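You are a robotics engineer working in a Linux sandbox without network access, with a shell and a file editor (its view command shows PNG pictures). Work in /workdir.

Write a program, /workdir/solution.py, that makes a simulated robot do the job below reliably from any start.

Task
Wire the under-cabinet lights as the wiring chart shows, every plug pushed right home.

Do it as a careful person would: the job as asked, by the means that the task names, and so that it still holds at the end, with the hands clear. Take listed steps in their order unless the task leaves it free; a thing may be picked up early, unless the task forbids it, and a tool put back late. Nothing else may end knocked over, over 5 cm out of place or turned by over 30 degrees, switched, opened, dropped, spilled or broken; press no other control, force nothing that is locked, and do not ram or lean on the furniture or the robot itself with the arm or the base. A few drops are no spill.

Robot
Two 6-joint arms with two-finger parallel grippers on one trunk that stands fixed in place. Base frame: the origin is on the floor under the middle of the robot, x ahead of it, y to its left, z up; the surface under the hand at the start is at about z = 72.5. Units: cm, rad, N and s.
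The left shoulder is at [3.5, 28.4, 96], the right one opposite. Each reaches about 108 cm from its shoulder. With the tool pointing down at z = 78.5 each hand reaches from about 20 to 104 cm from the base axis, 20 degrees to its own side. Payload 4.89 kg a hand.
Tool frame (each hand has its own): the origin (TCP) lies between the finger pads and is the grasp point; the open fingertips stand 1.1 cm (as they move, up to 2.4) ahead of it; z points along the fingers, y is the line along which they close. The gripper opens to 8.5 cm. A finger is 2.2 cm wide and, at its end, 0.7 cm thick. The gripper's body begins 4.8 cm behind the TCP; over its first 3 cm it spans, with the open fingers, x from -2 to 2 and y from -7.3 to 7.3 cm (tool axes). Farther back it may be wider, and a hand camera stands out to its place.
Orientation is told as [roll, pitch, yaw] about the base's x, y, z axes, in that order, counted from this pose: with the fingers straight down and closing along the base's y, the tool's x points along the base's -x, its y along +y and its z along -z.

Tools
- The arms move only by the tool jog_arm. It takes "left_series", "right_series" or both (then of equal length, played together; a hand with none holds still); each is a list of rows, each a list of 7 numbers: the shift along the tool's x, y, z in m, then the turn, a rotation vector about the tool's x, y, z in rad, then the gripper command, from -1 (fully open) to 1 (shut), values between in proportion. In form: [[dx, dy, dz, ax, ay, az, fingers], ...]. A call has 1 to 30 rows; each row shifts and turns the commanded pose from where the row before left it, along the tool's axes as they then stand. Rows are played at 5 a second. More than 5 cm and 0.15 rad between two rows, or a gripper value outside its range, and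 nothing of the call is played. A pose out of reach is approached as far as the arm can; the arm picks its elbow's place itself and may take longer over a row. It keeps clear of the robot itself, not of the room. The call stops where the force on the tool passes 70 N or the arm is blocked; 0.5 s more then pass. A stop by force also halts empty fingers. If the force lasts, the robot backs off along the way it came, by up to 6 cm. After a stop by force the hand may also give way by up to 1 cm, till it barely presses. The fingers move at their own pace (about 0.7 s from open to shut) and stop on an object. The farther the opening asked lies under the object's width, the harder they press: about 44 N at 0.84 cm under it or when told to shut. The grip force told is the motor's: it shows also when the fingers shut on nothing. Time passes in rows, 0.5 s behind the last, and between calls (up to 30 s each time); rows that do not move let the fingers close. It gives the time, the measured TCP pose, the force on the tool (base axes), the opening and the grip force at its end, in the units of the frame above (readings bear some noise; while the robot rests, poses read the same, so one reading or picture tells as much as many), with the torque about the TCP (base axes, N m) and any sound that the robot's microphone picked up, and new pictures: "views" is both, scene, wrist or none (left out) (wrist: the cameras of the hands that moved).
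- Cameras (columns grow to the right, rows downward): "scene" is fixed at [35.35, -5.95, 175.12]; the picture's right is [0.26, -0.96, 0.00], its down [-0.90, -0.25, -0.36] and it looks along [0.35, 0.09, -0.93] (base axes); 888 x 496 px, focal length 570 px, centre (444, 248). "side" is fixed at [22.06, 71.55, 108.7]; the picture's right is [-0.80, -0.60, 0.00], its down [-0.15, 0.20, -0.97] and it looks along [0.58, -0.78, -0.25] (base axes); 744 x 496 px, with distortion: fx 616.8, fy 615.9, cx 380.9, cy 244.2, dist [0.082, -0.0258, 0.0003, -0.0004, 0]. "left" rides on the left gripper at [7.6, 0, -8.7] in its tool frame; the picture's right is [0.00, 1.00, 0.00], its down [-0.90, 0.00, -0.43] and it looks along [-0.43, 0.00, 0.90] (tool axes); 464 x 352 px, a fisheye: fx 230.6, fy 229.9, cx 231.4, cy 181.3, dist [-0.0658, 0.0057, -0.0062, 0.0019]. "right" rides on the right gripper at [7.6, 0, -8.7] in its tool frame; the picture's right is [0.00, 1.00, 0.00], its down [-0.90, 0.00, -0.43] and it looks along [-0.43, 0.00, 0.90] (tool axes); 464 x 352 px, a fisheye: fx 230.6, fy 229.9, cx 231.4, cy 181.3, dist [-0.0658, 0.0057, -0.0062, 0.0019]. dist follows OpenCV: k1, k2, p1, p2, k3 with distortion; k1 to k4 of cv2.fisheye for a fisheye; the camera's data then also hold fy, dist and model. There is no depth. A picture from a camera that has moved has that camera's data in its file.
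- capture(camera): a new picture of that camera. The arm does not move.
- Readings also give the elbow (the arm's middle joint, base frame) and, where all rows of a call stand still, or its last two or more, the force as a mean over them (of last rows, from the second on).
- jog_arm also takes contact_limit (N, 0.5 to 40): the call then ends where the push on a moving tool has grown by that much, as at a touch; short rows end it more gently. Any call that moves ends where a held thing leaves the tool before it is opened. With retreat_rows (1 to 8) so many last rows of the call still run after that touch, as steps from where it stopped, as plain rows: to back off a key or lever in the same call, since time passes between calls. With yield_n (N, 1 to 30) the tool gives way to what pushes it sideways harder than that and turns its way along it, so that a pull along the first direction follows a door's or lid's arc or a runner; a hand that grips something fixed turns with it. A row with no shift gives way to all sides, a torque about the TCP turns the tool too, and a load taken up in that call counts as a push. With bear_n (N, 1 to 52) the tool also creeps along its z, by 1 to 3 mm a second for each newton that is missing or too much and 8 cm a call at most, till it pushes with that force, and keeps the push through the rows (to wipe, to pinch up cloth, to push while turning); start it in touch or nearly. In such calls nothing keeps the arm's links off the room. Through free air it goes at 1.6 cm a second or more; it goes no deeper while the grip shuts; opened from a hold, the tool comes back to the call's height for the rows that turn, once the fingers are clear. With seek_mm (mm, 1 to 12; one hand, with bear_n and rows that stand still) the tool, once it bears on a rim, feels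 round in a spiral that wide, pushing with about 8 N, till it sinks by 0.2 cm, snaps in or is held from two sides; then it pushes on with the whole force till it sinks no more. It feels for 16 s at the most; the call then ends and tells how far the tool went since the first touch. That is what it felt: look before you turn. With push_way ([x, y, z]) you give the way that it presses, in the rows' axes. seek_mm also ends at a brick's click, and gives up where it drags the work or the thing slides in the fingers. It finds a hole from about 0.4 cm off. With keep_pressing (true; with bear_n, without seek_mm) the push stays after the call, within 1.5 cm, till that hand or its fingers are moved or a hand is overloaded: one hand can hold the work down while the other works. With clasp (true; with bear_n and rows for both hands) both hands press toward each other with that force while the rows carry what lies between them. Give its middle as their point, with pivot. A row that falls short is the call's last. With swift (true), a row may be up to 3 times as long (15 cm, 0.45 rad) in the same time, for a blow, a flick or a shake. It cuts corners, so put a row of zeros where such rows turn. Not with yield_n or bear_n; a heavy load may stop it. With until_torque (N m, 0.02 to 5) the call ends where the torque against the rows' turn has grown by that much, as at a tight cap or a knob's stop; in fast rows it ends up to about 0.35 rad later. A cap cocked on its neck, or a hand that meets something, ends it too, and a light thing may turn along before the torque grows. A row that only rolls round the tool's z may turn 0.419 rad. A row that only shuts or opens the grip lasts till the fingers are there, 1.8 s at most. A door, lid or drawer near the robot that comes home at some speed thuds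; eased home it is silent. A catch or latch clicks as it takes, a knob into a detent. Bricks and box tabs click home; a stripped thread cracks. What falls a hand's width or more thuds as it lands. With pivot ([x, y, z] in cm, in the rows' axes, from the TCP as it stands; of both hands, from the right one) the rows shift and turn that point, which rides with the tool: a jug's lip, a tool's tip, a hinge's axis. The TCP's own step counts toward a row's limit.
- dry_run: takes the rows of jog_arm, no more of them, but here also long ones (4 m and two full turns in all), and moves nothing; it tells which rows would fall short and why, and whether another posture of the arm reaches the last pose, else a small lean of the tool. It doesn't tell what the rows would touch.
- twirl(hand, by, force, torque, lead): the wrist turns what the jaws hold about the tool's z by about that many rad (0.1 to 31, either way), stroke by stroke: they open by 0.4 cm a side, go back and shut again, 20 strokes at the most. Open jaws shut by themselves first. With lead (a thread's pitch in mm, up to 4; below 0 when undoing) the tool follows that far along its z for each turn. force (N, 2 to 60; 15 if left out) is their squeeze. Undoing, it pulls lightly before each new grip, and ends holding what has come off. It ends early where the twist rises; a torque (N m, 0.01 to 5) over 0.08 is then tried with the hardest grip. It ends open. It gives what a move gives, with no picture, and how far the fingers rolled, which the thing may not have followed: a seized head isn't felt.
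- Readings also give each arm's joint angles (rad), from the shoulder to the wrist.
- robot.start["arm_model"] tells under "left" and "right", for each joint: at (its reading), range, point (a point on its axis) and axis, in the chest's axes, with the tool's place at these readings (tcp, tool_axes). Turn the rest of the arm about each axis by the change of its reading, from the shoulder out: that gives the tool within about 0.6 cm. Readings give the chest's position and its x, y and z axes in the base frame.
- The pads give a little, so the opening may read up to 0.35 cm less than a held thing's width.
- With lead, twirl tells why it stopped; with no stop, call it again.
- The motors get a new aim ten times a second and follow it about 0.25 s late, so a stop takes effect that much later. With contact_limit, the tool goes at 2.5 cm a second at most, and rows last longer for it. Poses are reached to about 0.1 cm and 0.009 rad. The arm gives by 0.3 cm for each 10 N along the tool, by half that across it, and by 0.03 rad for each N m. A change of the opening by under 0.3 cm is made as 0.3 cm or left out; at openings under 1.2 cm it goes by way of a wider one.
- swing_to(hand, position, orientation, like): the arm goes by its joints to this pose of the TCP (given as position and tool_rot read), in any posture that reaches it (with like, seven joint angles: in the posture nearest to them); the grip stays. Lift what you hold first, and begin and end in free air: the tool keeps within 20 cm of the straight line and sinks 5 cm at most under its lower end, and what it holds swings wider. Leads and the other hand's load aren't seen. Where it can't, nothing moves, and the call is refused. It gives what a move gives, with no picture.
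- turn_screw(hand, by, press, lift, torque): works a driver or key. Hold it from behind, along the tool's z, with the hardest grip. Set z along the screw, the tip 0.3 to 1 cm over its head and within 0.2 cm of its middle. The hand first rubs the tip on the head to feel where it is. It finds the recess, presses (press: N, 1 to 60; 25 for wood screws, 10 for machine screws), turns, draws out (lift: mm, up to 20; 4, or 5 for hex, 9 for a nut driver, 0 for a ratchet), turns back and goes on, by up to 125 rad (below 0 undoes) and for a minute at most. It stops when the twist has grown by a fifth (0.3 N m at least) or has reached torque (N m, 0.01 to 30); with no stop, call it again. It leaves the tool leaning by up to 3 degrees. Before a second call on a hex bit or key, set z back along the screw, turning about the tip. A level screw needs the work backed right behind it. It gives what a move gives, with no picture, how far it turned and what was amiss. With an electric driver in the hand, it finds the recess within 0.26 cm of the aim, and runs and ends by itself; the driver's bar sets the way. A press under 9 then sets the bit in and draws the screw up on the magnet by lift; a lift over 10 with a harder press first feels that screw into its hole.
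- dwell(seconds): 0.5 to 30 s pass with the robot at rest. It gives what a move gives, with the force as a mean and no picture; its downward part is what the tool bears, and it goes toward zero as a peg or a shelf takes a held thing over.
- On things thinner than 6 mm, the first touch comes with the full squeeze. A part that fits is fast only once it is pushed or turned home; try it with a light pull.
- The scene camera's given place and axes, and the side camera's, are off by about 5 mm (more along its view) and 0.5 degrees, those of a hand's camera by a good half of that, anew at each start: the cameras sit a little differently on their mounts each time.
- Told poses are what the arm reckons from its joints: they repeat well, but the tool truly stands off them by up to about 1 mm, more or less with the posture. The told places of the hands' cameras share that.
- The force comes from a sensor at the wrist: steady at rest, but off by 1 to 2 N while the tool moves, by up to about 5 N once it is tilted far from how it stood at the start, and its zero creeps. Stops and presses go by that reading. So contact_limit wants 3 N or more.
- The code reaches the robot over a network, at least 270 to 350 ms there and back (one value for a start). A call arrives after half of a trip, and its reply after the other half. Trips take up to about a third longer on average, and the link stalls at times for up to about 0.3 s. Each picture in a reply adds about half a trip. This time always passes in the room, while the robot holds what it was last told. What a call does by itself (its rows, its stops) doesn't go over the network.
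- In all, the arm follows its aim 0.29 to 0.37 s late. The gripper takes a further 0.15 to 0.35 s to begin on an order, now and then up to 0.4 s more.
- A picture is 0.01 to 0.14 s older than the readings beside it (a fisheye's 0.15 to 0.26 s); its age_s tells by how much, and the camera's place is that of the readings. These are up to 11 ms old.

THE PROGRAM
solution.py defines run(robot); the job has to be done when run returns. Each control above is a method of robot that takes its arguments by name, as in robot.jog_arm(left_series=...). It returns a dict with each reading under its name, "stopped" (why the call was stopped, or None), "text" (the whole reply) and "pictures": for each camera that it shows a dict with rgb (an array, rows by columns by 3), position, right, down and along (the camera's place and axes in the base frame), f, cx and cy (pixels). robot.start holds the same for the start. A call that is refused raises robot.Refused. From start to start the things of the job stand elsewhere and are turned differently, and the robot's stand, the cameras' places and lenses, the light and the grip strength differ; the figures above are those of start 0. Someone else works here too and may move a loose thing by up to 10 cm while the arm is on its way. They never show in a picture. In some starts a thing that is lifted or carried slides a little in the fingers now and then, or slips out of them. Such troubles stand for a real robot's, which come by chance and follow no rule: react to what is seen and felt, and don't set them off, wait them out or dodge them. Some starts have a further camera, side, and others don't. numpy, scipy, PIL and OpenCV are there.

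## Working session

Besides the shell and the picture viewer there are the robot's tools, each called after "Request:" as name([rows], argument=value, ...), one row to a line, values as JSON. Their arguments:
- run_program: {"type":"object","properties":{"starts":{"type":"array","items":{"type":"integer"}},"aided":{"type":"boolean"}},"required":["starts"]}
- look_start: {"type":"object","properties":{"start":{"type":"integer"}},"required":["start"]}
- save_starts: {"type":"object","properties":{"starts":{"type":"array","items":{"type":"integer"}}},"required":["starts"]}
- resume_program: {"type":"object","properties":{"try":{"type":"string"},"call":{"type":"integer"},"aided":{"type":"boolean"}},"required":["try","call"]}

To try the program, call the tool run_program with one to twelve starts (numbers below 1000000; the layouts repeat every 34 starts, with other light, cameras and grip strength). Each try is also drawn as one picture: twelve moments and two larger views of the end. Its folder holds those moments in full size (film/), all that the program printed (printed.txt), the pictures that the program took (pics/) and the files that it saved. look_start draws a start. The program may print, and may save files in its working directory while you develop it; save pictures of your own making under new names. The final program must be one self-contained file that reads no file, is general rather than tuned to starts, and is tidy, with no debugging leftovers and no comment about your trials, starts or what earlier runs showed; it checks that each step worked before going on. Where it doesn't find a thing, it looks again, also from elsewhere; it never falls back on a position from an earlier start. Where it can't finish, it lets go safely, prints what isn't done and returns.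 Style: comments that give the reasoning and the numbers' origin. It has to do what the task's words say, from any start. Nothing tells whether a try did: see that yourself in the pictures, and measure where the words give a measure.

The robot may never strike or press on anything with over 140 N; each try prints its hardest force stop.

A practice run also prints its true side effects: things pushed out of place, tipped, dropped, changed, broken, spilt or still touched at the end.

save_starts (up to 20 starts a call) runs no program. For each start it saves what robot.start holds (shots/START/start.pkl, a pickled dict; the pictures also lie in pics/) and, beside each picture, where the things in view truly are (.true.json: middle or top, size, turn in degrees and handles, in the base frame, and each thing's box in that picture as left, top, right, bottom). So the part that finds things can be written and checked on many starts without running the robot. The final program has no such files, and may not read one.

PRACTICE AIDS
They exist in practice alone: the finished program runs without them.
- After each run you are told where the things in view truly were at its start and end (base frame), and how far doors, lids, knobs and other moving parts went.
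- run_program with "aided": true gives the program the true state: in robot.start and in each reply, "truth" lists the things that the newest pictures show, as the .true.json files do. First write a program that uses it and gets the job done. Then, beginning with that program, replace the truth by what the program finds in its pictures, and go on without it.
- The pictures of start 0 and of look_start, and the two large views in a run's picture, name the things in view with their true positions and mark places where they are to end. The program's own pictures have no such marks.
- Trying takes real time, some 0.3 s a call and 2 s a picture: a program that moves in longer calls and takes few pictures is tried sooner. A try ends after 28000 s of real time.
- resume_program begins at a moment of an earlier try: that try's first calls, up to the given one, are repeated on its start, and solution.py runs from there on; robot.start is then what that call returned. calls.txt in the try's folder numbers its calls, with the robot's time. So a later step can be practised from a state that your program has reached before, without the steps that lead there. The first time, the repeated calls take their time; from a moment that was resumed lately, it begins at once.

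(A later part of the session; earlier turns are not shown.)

```bash
cd /workdir; ls; cat build.sh; wc -l src/*.py; ls runs
```

```text
ba.py
build.sh
dev.py
devlib.py
m.py
part.py
pics
runs
sheet.py
shots
solution.py
src
start0
t1.py
t2.py
t3.py
t4.py
tmp
tools.py
tri.py
v1.py
v2.py
v3.py
#!/bin/bash
# usage: build.sh main.py  -> solution.py (with dev log) and part.py (importable)
cd /workdir
cat src/[a-m]_*.py > part.py
cat part.py ${1:-/dev/null} src/dev_log.py > solution.py
   96 src/a_head.py
  122 src/b_arms.py
  164 src/c_view.py
  247 src/d_leads.py
   81 src/dev_log.py
   81 src/e_plan.py
  458 src/f_job.py
   30 src/x_collect.py
 1279 total
003_start2
004_start2
005_start2
006_start2
007_start2
008_start10
008_start13
008_start4
009_start13
009_start15
009_start29
010_start2
```

```bash
cd /workdir; cat src/a_head.py src/b_arms.py
```

```text
"""Wire the under-cabinet lights: five leads, ten plugs, each pushed home into its socket.

The hand cameras find the rail and are calibrated on its socket holes. Then, plug by plug: look
at the bench, trace every cord to learn which plugs belong together, choose a plug that can be
gripped, and push it in until it snaps. Lengths are in cm, angles in rad, forces in N.
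"""
import itertools
from dataclasses import dataclass

import cv2
import numpy as np
from scipy import ndimage
from scipy.optimize import least_squares
from scipy.spatial.transform import Rotation

# The rail, in its own frame: the origin is on the bench under the splitter's IN socket, x points
# into the sockets, y to the left. Measured by triangulation in hand-camera pictures.
SOCKET_NAMES = ["DRIVER OUT", "DIMMER IN", "DIMMER OUT", "SPLITTER IN", "SPLITTER 1",
                "SPLITTER 2", "SPLITTER 3", "LIGHT 1", "LIGHT 2", "LIGHT 3"]
SOCKET_Y = np.array([18.8, 11.2, 7.2, 0.0, -4.2, -7.8, -11.4, -21.8, -31.3, -40.8])
SOCKET_HEIGHT = 3.25
RAIL_ENDS = (-46.6, 30.0)
RAIL_DEPTH = 10.8
BENCH_Z = 72.5                  # given with the task; the calibration refines it

# The wiring chart: colour, left socket, right socket.
CHART = [("black", 0, 1), ("red", 2, 3), ("white", 4, 7), ("white", 5, 8), ("white", 6, 9)]
COLOURS = ("black", "red", "white")
MATE = {s: t for _, a, b in CHART for s, t in ((a, b), (b, a))}
SOCKET_COLOUR = {s: colour for colour, a, b in CHART for s in (a, b)}

# A plug, along its axis from its middle, measured in the same pictures: the metal barrel's tip,
# the body's front and its rear shoulder, and the end of the tapered tail.
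TIP, FRONT, SHOULDER, TAIL = 2.25, 1.3, -1.25, -2.25
PLUG_RADIUS, CORD_RADIUS = 0.65, 0.2
CORD_LENGTH = {"black": 28.0, "red": 29.3, "white": 36.1}    # tail to tail, as traced

# The hand. Nearly shut fingertips stand 2.43 ahead of the TCP (felt on the bench).
HANDS = ("left", "right")
SIDE = {"left": 1.0, "right": -1.0}
FINGER_REACH, FINGER_HALF_WIDTH, FINGER_THICKNESS = 2.43, 1.1, 0.7
GRIP_AT = -0.3                  # along the plug: the fingers stay 0.5 off the socket's front
PLUG_WIDTHS = (1.1, 1.4)        # a well-gripped plug reads 1.24
OPEN = 2.6                      # clears a plug by 0.65 a side and fits between sockets 3.6 apart
TOOL_DOWN = np.diag([-1.0, 1.0, -1.0])


class GiveUp(Exception):
    """The job can't be carried on."""


def heading(yaw):
    """Level unit vector(s) of a yaw."""
    yaw = np.asarray(yaw, float)
    return np.stack([np.cos(yaw), np.sin(yaw), np.zeros_like(yaw)], -1)


def wrap(angle):
    return (angle + np.pi) % (2 * np.pi) - np.pi


def up(height):
    return np.array([0.0, 0.0, height])


def tool_axes(angles):
    return Rotation.from_euler("xyz", angles).as_matrix() @ TOOL_DOWN


def pose(position, yaw=0.0, pitch=0.0):
    """A TCP pose as [x, y, z, roll, pitch, yaw]."""
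    return np.array([*position, 0.0, pitch, yaw])


def shifted(tcp_pose, shift):
    return tcp_pose + np.r_[shift, 0.0, 0.0, 0.0]


@dataclass
class Rail:
    origin: np.ndarray
    yaw: float

    def point(self, x, y, z=0.0):
        """Base-frame place(s) of rail coordinates."""
        x, y, z = (np.asarray(c, float)[..., None] for c in np.broadcast_arrays(x, y, z))
        return self.origin + x * heading(self.yaw) + y * heading(self.yaw + np.pi / 2) + z * up(1)

    def local(self, points):
        axes = np.array([heading(self.yaw), heading(self.yaw + np.pi / 2), up(1)])
        return (np.asarray(points) - self.origin) @ axes.T

    def socket(self, index):
        return self.point(0.0, SOCKET_Y[index], SOCKET_HEIGHT)


# ------------------------------------------------------------------------------------------------
# Arms
# ------------------------------------------------------------------------------------------------

class Arms:
    """Moves the hands to absolute poses.

    jog_arm steps from the commanded pose, which differs from the measured one under load, so
    the commanded pose is kept here.
    """

    def __init__(self, robot):
        self.robot = robot
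        self.reading = dict(robot.start)
        self.aim = {hand: np.zeros(6) for hand in HANDS}
        self.aim = {hand: self.measured(hand) for hand in HANDS}
        self.gap = {hand: OPEN for hand in HANDS}
        self.sounds = []
        chest = np.array(robot.start["chest position"])
        self.pivot = {hand: chest + robot.start["arm_model"][hand]["point"][0] for hand in HANDS}

    def measured(self, hand):
        angles = self.aim[hand][3:]
        return np.r_[self.reading[hand + "_position"],
                     angles + wrap(self.reading[hand + "_tool_rot"] - angles)]

    def force(self, hand):
        return np.array(self.reading[hand + "_force"])

    def opening(self, hand):
        return self.reading[hand + "_finger_gap"]

    def spare_reach(self, hand, tcp_pose):
        """By how much the arm could still stretch at this pose; below 0 it is out of reach.

        From robot.start["arm_model"]: upper arm and forearm make 81.7, the wrist stands 13.4
        beside their plane and has links of 10 and, up to the TCP, 24.2. The last joint turns
        3.05 either way, of which 2.6 is used.
        """
        along = tool_axes(tcp_pose[3:])[:, 2]
        wrist = tcp_pose[:3] - 24.2 * along - self.pivot[hand]
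        bearing = np.arctan2(wrist[1], wrist[0])
        bearing += SIDE[hand] * np.arcsin(min(1.0, 13.4 / np.hypot(*wrist[:2])))
        if abs(tcp_pose[5] - bearing) > 2.6:
            return -1.0
        across = heading(bearing + np.pi / 2)
        link = np.cross(along, across)
        forearm_end = wrist - (wrist @ across) * across - 10.0 * link / np.linalg.norm(link)
        return 81.7 - np.linalg.norm(forearm_end)

    def _call(self, paths, **options):
        """Plays up to 30 poses for each hand."""
        paths = {hand: [self.aim[hand], *path] for hand, path in paths.items()}
        series = {}
        for hand, path in paths.items():
            fingers = 1.0 - 2.0 * self.gap[hand] / 8.5
            rows = []
            for a, b in zip(path, path[1:]):
                back = tool_axes(a[3:]).T
                turn = Rotation.from_matrix(back @ tool_axes(b[3:])).as_rotvec()
                rows.append(np.r_[back @ (b - a)[:3] / 100, turn, fingers].tolist())
            series[hand + "_series"] = rows
        reply = self.robot.jog_arm(**series, **options)
        self.reading.update(reply)
        self.sounds.append(str(reply.get("heard", "")))
        for hand, path in paths.items():
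            self.aim[hand] = self._aim_after(hand, path, reply["stopped"])
        return reply["stopped"]

    def _aim_after(self, hand, path, stopped):
        if not stopped:
            return path[-1]
        now = self.measured(hand)
        if "row's line" not in stopped:
            return now
        # A touch leaves the command on the path, as far along as the tool got.
        dense = np.concatenate([np.linspace(a, b, 50) for a, b in zip(path, path[1:])])
        return dense[np.argmin(np.linalg.norm((dense - now) * [1, 1, 1, 10, 10, 10], axis=1))]

    def move(self, goals, step=4.5, settle=0, **options):
        """Moves hands in step with each other along straight legs through their goal poses.

        step is the longest row, and settle the number of still rows at the end. Returns why the
        move was stopped, or None.
        """
        path = [np.array([self.aim[hand] for hand in goals])]
        for poses in zip(*goals.values()):
            leg = np.array(poses) - path[-1]
            rows = max(np.linalg.norm(leg[:, :3], axis=1).max() / step,
                       np.abs(leg[:, 3:]).sum(1).max() / 0.14, 1)
            path += list(np.linspace(path[-1], poses, int(np.ceil(rows)) + 1)[1:])
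        path = np.array(path[1:] + [path[-1]] * settle)
        for part in np.array_split(path, np.ceil(len(path) / 30)):
            stopped = self._call(dict(zip(goals, part.swapaxes(0, 1))), **options)
            if stopped:
                return stopped
        return None

    def go(self, hand, *poses, **options):
        return self.move({hand: poses}, **options)

    def hold(self, hand, rows=3, **options):
        return self._call({hand: [self.aim[hand]] * rows}, **options)

    def grip(self, hand, gap):
        """Sets the fingers and waits for them. Returns the opening they came to."""
        self.gap[hand] = gap
        self.hold(hand, 4)
        return self.opening(hand)

    def trimmed(self, hand, tcp_pose):
        """The command that brings the measured pose, not just the aim, to tcp_pose nearby."""
        return tcp_pose + self.aim[hand] - self.measured(hand)

    def heard(self, sound):
        """Whether the sound has been heard since self.sounds was last cleared."""
        return any(sound in text for text in self.sounds)

    def picture(self, hand):
        return self.robot.capture(camera=hand)["pictures"][hand]
```

```bash
cd /workdir; cat src/c_view.py
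```

```text
# ------------------------------------------------------------------------------------------------
# Hand cameras and the rail
# ------------------------------------------------------------------------------------------------

class Lens:
    """A hand camera's fisheye, at the told pose corrected by the error of its mount."""

    def __init__(self, picture, mount_error):
        told = np.array([picture["right"], picture["down"], picture["along"]], float)
        self.position = np.asarray(picture["position"], float) + mount_error[:3] @ told
        self.axes = Rotation.from_rotvec(mount_error[3:]).as_matrix().T @ told
        self.focal = np.array([picture["f"], picture["fy"]])
        self.centre = np.array([picture["cx"], picture["cy"]])
        self.dist = np.asarray(picture["dist"], float)

    def project(self, points):
        q = (points - self.position) @ self.axes.T
        radius = np.maximum(np.hypot(q[..., 0], q[..., 1]), 1e-9)
        angle = np.minimum(np.arctan2(radius, q[..., 2]), 1.3)
        bent = angle * np.polyval([*self.dist[::-1], 1.0], angle ** 2)
        return q[..., :2] * (bent / radius)[..., None] * self.focal + self.centre


class View(Lens):
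    """A picture, with a mask of the pixels that show the room and not the lens rim or the hand."""

    # Outline of one finger and its linkage at the opening OPEN, in focal lengths from the
    # picture's centre, with a margin of 0.03 for the camera's mount.
    HAND = np.array([(0.055, 0.06), (0.2, 0.06), (0.24, 0.2), (0.28, 0.25), (0.39, 0.25),
                     (0.83, 0.58), (0.83, 1.0), (0.0, 1.0), (0.0, 0.56), (0.07, 0.56)])

    def __init__(self, picture, mount_error):
        super().__init__(picture, mount_error)
        self.picture = picture
        self.rgb = picture["rgb"].astype(np.float32)
        rows, columns = np.indices(self.rgb.shape[:2])
        off_axis = np.hypot(columns - self.centre[0], rows - self.centre[1]) / self.focal[0]
        self.clear = (off_axis < 0.98).astype(np.uint8)
        for side in (1, -1):
            outline = self.HAND * [side, 1] * self.focal + self.centre
            cv2.fillPoly(self.clear, [outline.round().astype(np.int32)], 0)

    def warp(self, grid, image=None):
        """The picture, or an image made of it, at a 2-D grid of points; and which are seen."""
        pixels = self.project(grid).astype(np.float32)
        values = cv2.remap(self.rgb if image is None else image, pixels, None, cv2.INTER_LINEAR,
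                           borderMode=cv2.BORDER_REPLICATE)
        return values, cv2.remap(self.clear, pixels, None, cv2.INTER_NEAREST) > 0

    def sort_colours(self, rail):
        """Sets self.shares: how much of each pixel is black, red and white lead, from 0 to 1.

        Colours are taken relative to the bench's wood, which takes out exposure and colour cast.
        So taken, white has 0.5 more blue than red and red 0.55 more red than green; black is
        0.7 darker than the wood, and most shadows under 0.3. Shadows leave the hue alone.
        """
        x, y = np.meshgrid(np.arange(-22, -1, 0.5), np.arange(-46, 30, 0.5))
        colours, seen = self.warp(rail.point(x, y))
        wood = np.median(colours[seen], axis=0) if seen.any() else self.rgb.mean((0, 1))
        red, green, blue = np.moveaxis(self.rgb / wood, 2, 0)
        dark = 1.0 - np.maximum(red, green)
        shares = [(dark - 0.26) / 0.38, (red - green - 0.05) / 0.4,
                  (blue - red - 0.15 * np.maximum(dark, 0.0) - 0.03) / 0.35]
        self.shares = np.clip(np.dstack(shares), 0.0, 1.0)
        return self


def rail_template(x, y):
    """The rail's brightness from above: bench 0, dark plate -1, white parts 1."""
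    plate = (x > 0) & (x < RAIL_DEPTH) & (y > RAIL_ENDS[0]) & (y < RAIL_ENDS[1])
    white = ((y > 5.0) & (y < 13.4) & (x < 7.0)) | ((y > -13.7) & (y < 2.1) & (x < 4.5))
    for light in SOCKET_Y[7:]:
        white |= (np.hypot(x - 6.0, y - light) < 3.5) | ((abs(y - light) < 1.35) & (x < 3.0))
    return np.where(plate, np.where(white, 1.0, -1.0), 0.0).astype(np.float32)


def find_rail(views):
    """Matches the rail's pattern in a plan of the bench. Returns the rail and the correlation."""
    cell = 0.5
    x, y = np.meshgrid(np.arange(45, 125, cell), np.arange(-90, 90, cell), indexing="ij")
    grid = np.dstack([x, y, np.full_like(x, BENCH_Z + 4.0)])  # between plate and housing tops
    total, weights = np.zeros(x.shape), np.full(x.shape, 1e-12)
    for view in views:
        colours, seen = view.warp(grid)
        grey = colours.mean(2)
        weight = seen / np.linalg.norm(grid - view.position, axis=2) ** 4
        total += weight * np.clip(grey / np.median(grey[seen]) - 1.0, -0.7, 0.4)
        weights += weight
    plan = (total / weights).astype(np.float32)
    u, v = np.meshgrid(np.arange(-16, 24, cell), np.arange(-52, 36, cell), indexing="ij")
    best = (-1.0, None)
    for yaw in np.radians(np.arange(-20, 21, 1.0)):
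        cos, sin = np.cos(yaw), np.sin(yaw)
        along, across = cos * u + sin * v, cos * v - sin * u
        window = ((along > -2.0) & (along < RAIL_DEPTH + 1.0)).astype(np.float32)
        match = cv2.matchTemplate(plan, rail_template(along, across), cv2.TM_CCOEFF_NORMED,
                                  mask=window)
        match = np.nan_to_num(match, nan=0.0, posinf=0.0, neginf=0.0)
        at = np.unravel_index(match.argmax(), match.shape)
        if match[at] > best[0]:
            best = (match[at], Rail(np.array([x[at] - u[0, 0], y[at] - v[0, 0], BENCH_Z]), yaw))
    return best[1], best[0]


def find_holes(view, rail, slack):
    """Pixels of the socket holes in a view, by socket, looked for within slack of their places.

    The holes are dark discs 0.6 wide in the white fronts. The picture is laid onto the plane of
    the fronts, where they are round, and the row of holes is matched as a whole so that the
    lettering above them isn't taken for one. The driver's is too dark to measure.
    """
    cell = 0.05
    span = np.arange(-round((slack + 0.8) / cell), round((slack + 0.8) / cell) + 1) * cell
    dy, dz = np.meshgrid(span, span)
    patches = {}
    for index in range(1, len(SOCKET_Y)):
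        sight = rail.socket(index) - view.position
        distance = np.linalg.norm(sight)
        if distance > 24 or sight @ heading(rail.yaw) < 0.35 * distance:
            continue                                        # too small or too foreshortened
        grid = rail.point(0.0, SOCKET_Y[index] + dy, SOCKET_HEIGHT + dz)
        colours, seen = view.warp(grid)
        grey = colours.mean(2)
        # A hole is darker than the darkest part of a ring round it.
        ring = np.min([ndimage.shift(grey, 0.7 / cell * heading(a)[:2], order=0, mode="nearest")
                       for a in np.arange(8) * np.pi / 4], axis=0)
        depth = (ring - cv2.GaussianBlur(grey, (0, 0), 0.12 / cell)) / (grey.max() + 1.0)
        usable = ndimage.minimum_filter(seen, round(1.2 / cell))
        patches[index] = (grid, grey, np.where(usable, np.maximum(depth, 0.0), 0.0))
    if not patches:
        return {}
    votes = sum(cv2.GaussianBlur(depth, (0, 0), 0.2 / cell) for _, _, depth in patches.values())
    at = np.argmax(votes * (np.maximum(abs(dy), abs(dz)) <= slack))
    near = np.hypot(dy - dy.flat[at], dz - dz.flat[at]) < 0.5
    holes = {}
    for index, (grid, grey, depth) in patches.items():
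        peak = np.argmax(depth * near)
        if depth.flat[peak] < 0.2:
            continue
        disc = np.hypot(dy - dy.flat[peak], dz - dz.flat[peak]) < 0.6
        dark = np.maximum(0.6 * np.percentile(grey[disc], 70) + 0.4 * grey.flat[peak] - grey, 0)
        holes[index] = view.project(np.average(grid[disc], axis=0, weights=dark[disc]))
    return holes


def fit_rail(sightings, rail):
    """Fits the rail's pose and one camera's mount error to (picture, holes) sightings.

    Returns both and each hole's miss in pixels. The priors are the task's: a hand camera is off
    by about 0.3 cm and 0.005 rad. Hole centres are good to about 0.2 pixels.
    """
    def misses(v):
        trial = Rail(v[:3], v[3])
        return np.array([Lens(picture, v[4:]).project(trial.socket(index)) - pixel
                         for picture, holes in sightings for index, pixel in holes.items()])

    def residuals(v):
        return np.r_[misses(v).ravel() / 0.2, v[4:7] / 0.3, v[7:] / 0.005, (v[2] - BENCH_Z) / 0.1]

    start = np.r_[rail.origin, rail.yaw, np.zeros(6)]
    v = least_squares(residuals, start, loss="soft_l1", f_scale=1.5, x_scale="jac").x
    return Rail(v[:3], v[3]), v[4:], np.linalg.norm(misses(v), axis=1)
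```

```bash
cd /workdir; cat src/d_leads.py
```

```text
# ------------------------------------------------------------------------------------------------
# Plugs and cords
# ------------------------------------------------------------------------------------------------

@dataclass(eq=False)
class Plug:
    colour: str
    centre: np.ndarray
    yaw: float
    rise: float = 0.0           # of the tip above the level
    match: float = 0.0          # 1 for a perfect likeness, about 0.3 for a mere cord
    socket: int = None
    sureness: float = np.inf    # how much worse the views fit if its other end is elsewhere

    @property
    def axis(self):
        return np.cos(self.rise) * heading(self.yaw) + up(np.sin(self.rise))

    def point(self, along, across=0.0):
        along, across = (np.asarray(c, float)[..., None] for c in (along, across))
        return self.centre + along * self.axis + across * heading(self.yaw + np.pi / 2)


@dataclass(eq=False)
class Lead:
    plugs: tuple
    cord: np.ndarray            # points from the first plug's tail to the second's
    cost: float                 # about the number of steps along it where no cord was seen

    @property
    def colour(self):
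        return self.plugs[0].colour

    def other(self, plug):
        return self.plugs[plug is self.plugs[0]]

    def left_and_right(self):
        """The plugs in the order in which they can be plugged in without a loop in the cord."""
        first, second = self.plugs
        steps = np.diff(self.cord, axis=0)
        yaws = np.r_[first.yaw + np.pi, np.arctan2(steps[:, 1], steps[:, 0]), second.yaw]
        turn = wrap(first.yaw) + wrap(np.diff(yaws)).sum() - wrap(second.yaw)
        return (first, second) if turn > 0 else (second, first)


def plug_template(along, across, blur):
    """A plug's outline with a stub of cord, and where that counts: not on the shiny barrel."""
    radius = np.interp(along, [TAIL, SHOULDER], [CORD_RADIUS, PLUG_RADIUS])
    inside = np.minimum(radius - abs(across), FRONT - along)
    barrel = (along > FRONT + 0.1) & (along < TIP + 0.2) & (abs(across) < 0.45)
    window = (along > -3.6) & (along < 3.4) & (abs(across) < radius + 0.6) & ~barrel
    return np.clip(0.5 + inside / (2 * blur), 0.0, 1.0), window


def fit_plug(views, guess, stiffness=(0.3, 0.3, 2.0, 0.5, 8.0)):
    """Fits a plug's pose to the views, near ones counting most, and rates the likeness.

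    stiffness holds it to the guess along its axis, across it, in height, in yaw and in rise.
    """
    along, across = np.meshgrid(np.arange(-3.6, 3.4, 0.15), np.arange(-1.275, 1.3, 0.15))
    shape, window = plug_template(along, across, 0.17)
    if guess.socket is not None:
        window &= along < 0.3                               # farther on the rail is behind it
    channel = COLOURS.index(guess.colour)

    def posed(v):
        return Plug(guess.colour, guess.point(v[0], v[1]) + up(v[2]), guess.yaw + v[3],
                    guess.rise + v[4], socket=guess.socket)

    def samples(plug, view):
        # A round body's outline lies across both its axis and the line of sight.
        side = np.cross(plug.axis, plug.centre - view.position)
        grid = plug.point(along) + across[..., None] * side / np.linalg.norm(side)
        shares, seen = view.warp(grid, view.shares)
        shares = shares[window]
        # A lead of another colour may lie on top and hide it.
        hidden = np.delete(shares, channel, axis=1).max(1) * shape[window]
        return np.minimum(shares[:, channel] + 0.7 * hidden, 1.0), seen[window]

    weights = {view: samples(guess, view)[1] / np.linalg.norm(guess.centre - view.position) ** 6
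               for view in views}
    total = sum(weights.values())
    if (total > 0).mean() < 0.7:
        return Plug(guess.colour, guess.centre, guess.yaw, guess.rise, 0.0, guess.socket)
    weights = {view: np.sqrt(weight / (total + 1e-30)) for view, weight in weights.items()
               if weight.sum() > 0.04 * total.sum()}

    def misfit(v):
        return np.concatenate([weight * (samples(posed(v), view)[0] - shape[window])
                               for view, weight in weights.items()])

    def residuals(v):
        return np.r_[misfit(v), v * stiffness]

    def slopes(v):
        steps = np.diag([0.06, 0.06, 0.06, 0.03, 0.03])     # about half a pixel
        return np.array([(residuals(v + s) - residuals(v - s)) / (2 * s.sum()) for s in steps]).T

    v = least_squares(residuals, np.zeros(5), slopes, max_nfev=8, ftol=3e-3).x
    plug = posed(v)
    plug.match = 1.0 - np.sum(misfit(v) ** 2) / np.sum(shape[window] ** 2)
    return plug


class Bench:
    """The colour shares of several views, laid onto level planes in front of the rail.

    A cord shows sharply only on the plane at its own height, where the views agree.
    """

    CELL, LEVEL, LOWEST, HIGHEST = 0.2, 0.6, -0.5, 8.0

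    def __init__(self, views, rail):
        self.views, self.rail = views, rail
        x, y = np.meshgrid(np.arange(-46, 2, self.CELL), np.arange(-60, 44, self.CELL),
                           indexing="ij")
        self.corner = np.array([x[0, 0], y[0, 0], self.LOWEST])
        planes = []
        for height in np.arange(self.LOWEST, self.HIGHEST, self.LEVEL):
            grid = rail.point(x, y, height)
            total, weights = np.zeros((*x.shape, 3), np.float32), np.full(x.shape, 1e-20)
            for view in views:
                shares, seen = view.warp(grid, view.shares)
                weight = seen / np.sum((grid - view.position) ** 2, axis=2) ** 3
                total += weight[..., None] * shares
                weights += weight
            planes.append((total / weights[..., None]).astype(np.float32))
        self.shares = {colour: np.ascontiguousarray(np.stack(planes, 2)[..., channel])
                       for channel, colour in enumerate(COLOURS)}

    def share(self, colour, points):
        cells = (self.rail.local(points) - self.corner) / [self.CELL, self.CELL, self.LEVEL]
        return ndimage.map_coordinates(self.shares[colour], cells.T, order=1, mode="nearest")

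    def loose_plugs(self, colour, count):
        """The count places that look most like a plug on the bench."""
        plan = self.shares[colour][:, :, round((PLUG_RADIUS - self.LOWEST) / self.LEVEL)].copy()
        plan[round((-0.4 - self.corner[0]) / self.CELL):] = 0.0     # the rail
        u, v = (np.indices((41, 41)) - 20) * self.CELL
        yaws = np.arange(36) * np.pi / 18
        best, best_yaw = np.zeros(plan.shape), np.zeros(plan.shape)
        for yaw in yaws:
            cos, sin = np.cos(yaw), np.sin(yaw)
            shape, window = plug_template(cos * u + sin * v, cos * v - sin * u, 0.2)
            match = (2 * cv2.filter2D(plan, -1, shape * window)
                     - cv2.filter2D(plan ** 2, -1, window * 1.0)) / np.sum(window * shape ** 2)
            best_yaw[match > best] = yaw
            best = np.maximum(best, match)
        x, y = np.indices(plan.shape) * self.CELL + self.corner[:2, None, None]
        plugs = []
        while len(plugs) < count and best.max() > 0.3:
            at = best.argmax()
            dx, dy, yaw = x - x.flat[at], y - y.flat[at], best_yaw.flat[at]
            centre = self.rail.point(x.flat[at], y.flat[at], PLUG_RADIUS)
            plugs.append(fit_plug(self.views, Plug(colour, centre, wrap(self.rail.yaw + yaw))))
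            best[(abs(dx * np.cos(yaw) + dy * np.sin(yaw)) < 2.8)
                 & (abs(dy * np.cos(yaw) - dx * np.sin(yaw)) < 0.9)] = 0.0
        return plugs

    def plug_at(self, index):
        """The likeliest plug sticking in a socket."""
        centre = self.rail.socket(index) - FRONT * heading(self.rail.yaw)
        return fit_plug(self.views, Plug(SOCKET_COLOUR[index], centre, self.rail.yaw, socket=index),
                        stiffness=(3.0, 10.0, 20.0, 20.0, 40.0))

    def trace(self, plug, ends):
        """Follows the cord from a plug. Returns the cheapest lead to each of ends.

        A beam search in steps along the cord. A step costs 1 where no thin line of the colour
        runs its way, and more for bending, since the cords are springy; all cords of a colour
        are of one length, so a wrong turn at a crossing shows in the length too.
        """
        step, width = 0.7, 500
        length = CORD_LENGTH[plug.colour]
        turns, climbs = (m.ravel() for m in np.meshgrid(np.arange(-5, 6) * 0.1, [-0.25, 0, 0.25]))
        bend_cost = (turns / 0.45) ** 2 + 0.06 * (climbs != 0)
        points, yaws, costs = plug.point(TAIL)[None], np.array([plug.yaw + np.pi]), np.zeros(1)
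        history, found = [(points, None)], {}
        for taken in range(1, round((length + 5) / step)):
            parents = np.repeat(np.arange(len(points)), len(turns))
            yaws = (yaws[:, None] + turns).ravel()
            climb = np.tile(climbs, len(points))
            points = points[parents] + heading(yaws) * np.sqrt(step ** 2 - climb ** 2)[:, None]
            points[:, 2] = np.clip(points[:, 2] + climb, BENCH_Z + self.LOWEST, BENCH_Z + self.HIGHEST)
            side = 0.55 * heading(yaws + np.pi / 2)
            line = self.share(plug.colour, points) - 0.5 * (
                self.share(plug.colour, points + side) + self.share(plug.colour, points - side))
            costs = (costs[:, None] + bend_cost).ravel() + 1.0 - np.tanh(line / 0.3)
            # Of paths that have come to the same place and heading only the best goes on.
            order = np.argsort(costs)[:8 * width]
            keys = np.c_[points[order] / [0.25, 0.25, 0.5], yaws[order] / 0.15].round()
            keep = order[np.sort(np.unique(keys @ [1, 1e3, 1e6, 1e9], return_index=True)[1])[:width]]
            points, yaws, costs = points[keep], yaws[keep], costs[keep]
            history.append((points, parents[keep]))
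            for end in ends if taken * step > length - 5 else ():
                miss = (end.point(TAIL) - points) * [1.0, 1.0, 0.4]
                ahead = miss @ end.axis
                totals = (costs + (np.sum(miss ** 2, axis=1) - 0.8 * ahead ** 2) / 0.4 ** 2
                          + (wrap(yaws - end.yaw) / 0.3) ** 2
                          + ((taken * step + ahead - length) / 0.9) ** 2)
                at = totals.argmin()
                if totals[at] < found.get(end, (np.inf,))[0]:
                    found[end] = (totals[at], taken, at)
        leads = []
        for end, (cost, taken, at) in found.items():
            cord = []
            for points, parents in history[taken::-1]:
                cord.append(points[at])
                at = parents[at] if parents is not None else None
            leads.append(Lead((plug, end), np.array(cord[::-1]), cost))
        return leads

    def leads(self, colour, sockets):
        """The leads of a colour that explain the views best. Only sockets may hold a plug."""
        count = sum(name == colour for name, _, _ in CHART)
        plugs = [self.plug_at(index) for index in sockets if SOCKET_COLOUR[index] == colour]
        for plug in self.loose_plugs(colour, 2 * count + 2 - len(plugs)):
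            # What reaches into the rail is a plugged-in one, seen against the bench.
            if (plug.match > 0.5 and self.rail.local(plug.point(TIP))[0] < 0.6
                    and all(np.linalg.norm((plug.centre - other.centre)[:2]) > 1.0 for other in plugs)):
                plugs.append(plug)
        best = {}
        for plug in plugs:
            for lead in self.trace(plug, [end for end in plugs if end is not plug]):
                # Two clear plugs make a lead even where their cord is hidden.
                lead.cost = min(lead.cost, 30.0 + 0.1 * lead.cost)
                for end in lead.plugs:      # a black plug hardly shows against the dark rail
                    usual = 0.45 if colour == "black" and end.socket is not None else 0.85
                    lead.cost += 40.0 * max(usual - end.match, 0.0)
                if lead.cost < getattr(best.get(frozenset(lead.plugs)), "cost", np.inf):
                    best[frozenset(lead.plugs)] = lead
        readings = []
        for size in range(count + 1):
            for leads in itertools.combinations(best.values(), size):
                ends = {plug: lead.other(plug).socket for lead in leads for plug in lead.plugs}
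                if len(ends) == 2 * size:
                    # Plugs in a pair of sockets were put there as the ends of one cord.
                    wired = sum(MATE.get(plug.socket, -1) == end for plug, end in ends.items())
                    cost = sum(lead.cost for lead in leads) + 55.0 * (count - size) - 2.0 * wired
                    readings.append((cost, leads, ends))
        least, leads, ends = min(readings, key=lambda reading: reading[0])
        for plug in ends:
            plug.sureness = min(cost for cost, _, other in readings
                                if other.get(plug, -1) != ends[plug]) - least
        return list(leads)
```

```bash
cd /workdir; cat src/e_plan.py src/dev_log.py
```

```text
# ------------------------------------------------------------------------------------------------
# Where the fingers have room
# ------------------------------------------------------------------------------------------------

@dataclass
class Grasp:
    """How to get the fingers round a plug: come down on its line, then slide along the bench."""
    entry: float                # along the plug from the grip, where they come down
    aside: float                # across it
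    exit: float                 # along it, where the held plug is free to rise
    cost: float                 # 0 in the clear, 10 or more if a finger would land on something


def cord_outline(cord):
    """A cord as a chain of balls: rows of x, y, z, radius."""
    points = np.linspace(cord[:-1], cord[1:], 3, endpoint=False).reshape(-1, 3)
    return np.c_[points, np.full(len(points), CORD_RADIUS)]


def plug_outline(plug):
    """A plug as a chain of balls. Where a plugged-in one stands, the fingers are 0.7 thicker."""
    along = np.arange(TAIL, TIP, 0.25)
    radii = np.interp(along, [TAIL, SHOULDER, FRONT - 0.3, FRONT + 0.3],
                      [CORD_RADIUS, PLUG_RADIUS, PLUG_RADIUS, 0.3])
    return np.c_[plug.point(along), radii + 0.7 * (plug.socket is not None)]


def plan_grasp(target, own_cord, cords, plugs, rail, reach=5):
    """The best grasp on target, entering up to reach from it, among other cords and plugs."""
    outer = OPEN / 2 + FINGER_THICKNESS

    def local(outlines):
        balls = np.concatenate([np.zeros((0, 4)), *outlines])
        offset = balls[:, :3] - target.point(GRIP_AT)
        return np.c_[offset @ heading(target.yaw), offset @ heading(target.yaw + np.pi / 2),
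                     balls[:, 3]]

    def crowding(balls, places, aside=0.0, band=(0.0, outer)):
        """1 if a ball is in the band that the fingers cover between places, 0 if all are 0.4 off.

        That is about how well the cords are traced.
        """
        along = np.maximum(min(places) - balls[:, 0], balls[:, 0] - max(places)) - FINGER_HALF_WIDTH
        across = abs(balls[:, 1] - aside)
        across = np.maximum(band[0] - across, across - band[1])
        gaps = np.hypot(np.maximum(along, 0.0), np.maximum(across, 0.0)) - balls[:, 2]
        return np.clip(1.0 - gaps.min(initial=1.0) / 0.4, 0.0, 1.0)

    own, cords = local(map(cord_outline, own_cord)), local(map(cord_outline, cords))
    loose = local(plug_outline(plug) for plug in plugs if plug.socket is None)
    fixed = local(plug_outline(plug) for plug in plugs if plug.socket is not None)
    grasps = []
    for entry, aside in itertools.product(range(-reach, reach + 1), (0.0, -0.35, 0.35)):
        # Another cord must not come between the fingers either, or the plug would lift it along.
        # One that the fingers push ahead of them as they slide stays outside.
        cost = (0.3 * abs(entry) + 0.5 * (entry > 0) + abs(aside)
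                + 10.0 * crowding(cords, [entry], aside) + 1.5 * crowding(cords, [entry, 0], aside)
                + 10.0 * crowding(loose, [entry, 0], aside) + 20.0 * crowding(fixed, [entry, 0])
                + 8.0 * crowding(own, [entry, 0], aside, band=(OPEN / 2, outer)))
        # At the height of the housings the open hand is 3.8 wide to either side.
        corners = target.point(GRIP_AT + max(entry, 0) + np.array([[1], [-1]]) * FINGER_HALF_WIDTH,
                               np.array([3.8, -3.8]))
        cost += 20.0 * np.clip(1.0 + rail.local(corners)[..., 0].max() / 0.4, 0.0, 1.0)
        grasps.append(Grasp(entry, aside, entry, cost))
    grasp = min(grasps, key=lambda candidate: candidate.cost)
    nose = TIP - GRIP_AT - FINGER_HALF_WIDTH + 0.3
    while -7.0 < grasp.exit <= 0 and crowding(cords, [grasp.exit, grasp.exit + nose], band=(0, 0.7)):
        grasp.exit -= 0.5
    return grasp


def hanging_cord(rail, colour, first, second):
    """About where a cord will hang once it is plugged into two sockets: a cubic of its length."""
    t = np.linspace(0.0, 1.0, 50)
    y = SOCKET_Y[first] + (SOCKET_Y[second] - SOCKET_Y[first]) * t ** 2 * (3 - 2 * t)
    arcs = [rail.point(TAIL - FRONT - depth * 4 * t * (1 - t), y, SOCKET_HEIGHT)
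            for depth in np.arange(4.0, 16.0, 0.5)]
    return min(arcs, key=lambda arc: abs(np.linalg.norm(np.diff(arc, axis=0), axis=1).sum()
                                         - CORD_LENGTH[colour]))


# ---- development only ----
import pickle as _pickle, time as _time, traceback as _tb
from PIL import Image as _Image
_run = run
np.set_printoptions(suppress=True)
_state = {'truth': [], 'n': 0, 't': 0.0, 'lines': [], 'robot': None, 'peek': False}


def LOG(*a):
    line = '%5.0f c%d ' % (_state['t'], len(_state['robot'].log) - 1) + ' '.join(str(x) for x in a).replace('np.float64', '')
    _state['lines'].append(line)
    open('trace.txt', 'a').write(line + '\n')


def _plugs(t):
    t = t['things'] if isinstance(t, dict) else t
    return [x for x in t if 'plug' in x['name']]


def TRUTH(p):
    ts = _plugs(_state['truth'])
    if not ts:
        return ''
    t = min(ts, key=lambda t: np.linalg.norm(np.array(t['centre']) - p.centre))
    d = p.centre - t['centre']
    return 'err(%.2f %.2f %.2f a%.0f tilt %s)' % (d @ heading(p.yaw), d @ heading(p.yaw + np.pi / 2), d[2], (np.degrees(p.yaw) - t['yaw']) % 180 - 90, t.get('tilt'))


def PEEK(job, hand, index, a, b):
    if a == 0 and b == 0 and _state['peek'] and _state['truth']:
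        job.arms.picture(hand)
        LOG('peek', [(t['centre'], t['yaw'], t['tilt']) for t in _plugs(_state['truth']) if np.linalg.norm(np.array(t['centre']) - job.arms.measured(hand)[:3]) < 2.8], job.arms.measured(hand).round(3))


def SHOW(job, views):
    margin = min([p.sureness for l in job.leads for p in l.plugs] + [99])
    rail, k, box = job.rail, 8, (-40, 4, -54, 36)
    X, Y = np.meshgrid(np.arange(box[1], box[0], -1 / k), np.arange(box[3], box[2], -1 / k), indexing='ij')
    g = rail.point(X, Y, 1.2); tot = 0; W = 1e-30
    for v in views:
        c, s = v.warp(g); w = s / np.linalg.norm(g - v.position, axis=2) ** 16; tot = tot + c * w[..., None]; W = W + w
    im = np.ascontiguousarray(np.clip(tot / W[..., None], 0, 255).astype(np.uint8))
    def px(p):
        q = rail.local(p); return tuple(int(round(c)) for c in ((box[3] - q[1]) * k, (box[1] - q[0]) * k))
    for i, l in enumerate(job.leads):
        col = [(0, 0, 255), (0, 160, 0), (255, 0, 255), (0, 200, 255), (255, 100, 0)][i % 5]
        for p in l.cord: cv2.circle(im, px(p), 1, col, -1)
        for p in l.plugs: cv2.arrowedLine(im, px(p.point(-1.25)), px(p.point(2.25)), col, 1, tipLength=0.25)
    cv2.putText(im, '%d m%.0f' % (_state['n'], margin), (4, 345), 0, 0.8, (255, 255, 0), 2)
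    _Image.fromarray(im).save('plan%02d.png' % _state['n'])
    LOG('survey', _state['n'], len(views), 'margin %.1f' % margin, ' '.join('%s%.0f[%s]' % (l.colour[0], l.cost, ' '.join(('%.2f' % p.match)[1:] + ('' if p.socket is None else '@%d%+.1f' % (p.socket, rail.local(p.centre)[0] + FRONT)) for p in l.plugs)) for l in job.leads))
    _state['robot'].log.append(('state', {}, dict(n=_state['n'], views=len(views), filled=set(job.filled), rail=(rail.origin, rail.yaw), mounts=dict(job.mounts))))
    _state['robot'].extra += 1
    _state['n'] += 1


class _Logged:
    def __init__(self, robot):
        self._r, self.start, self.Refused, self.log, self.extra = robot, robot.start, robot.Refused, [], 0
        self.log.append(('start', {}, {k: v for k, v in robot.start.items() if k != 'pictures'}))
    def __getattr__(self, name):
        f = getattr(self._r, name)
        def call(**kw):
            rep = f(**kw); self.log.append((name, kw, rep))
            _state['t'] = rep.get('t', _state['t']); _state['truth'] = rep.get('truth') or _state['truth']
            if rep.get('stopped') and "row's line" not in rep['stopped']: LOG('STOP', rep['stopped'][:200])
            if rep.get('heard') and 'snap' not in str(rep['heard']): LOG('HEARD', rep['heard'])
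            return rep
        return call


def run(robot):
    r = _state['robot'] = _Logged(robot); t = _time.time(); c = _time.process_time()
    try:
        _run(r)
    except Exception:
        print(_tb.format_exc())
    _pickle.dump(r.log, open('log.pkl', 'wb'))
    print('real %.0f s, cpu %.0f s, surveys %d' % (_time.time() - t, _time.process_time() - c, _state['n']))
```

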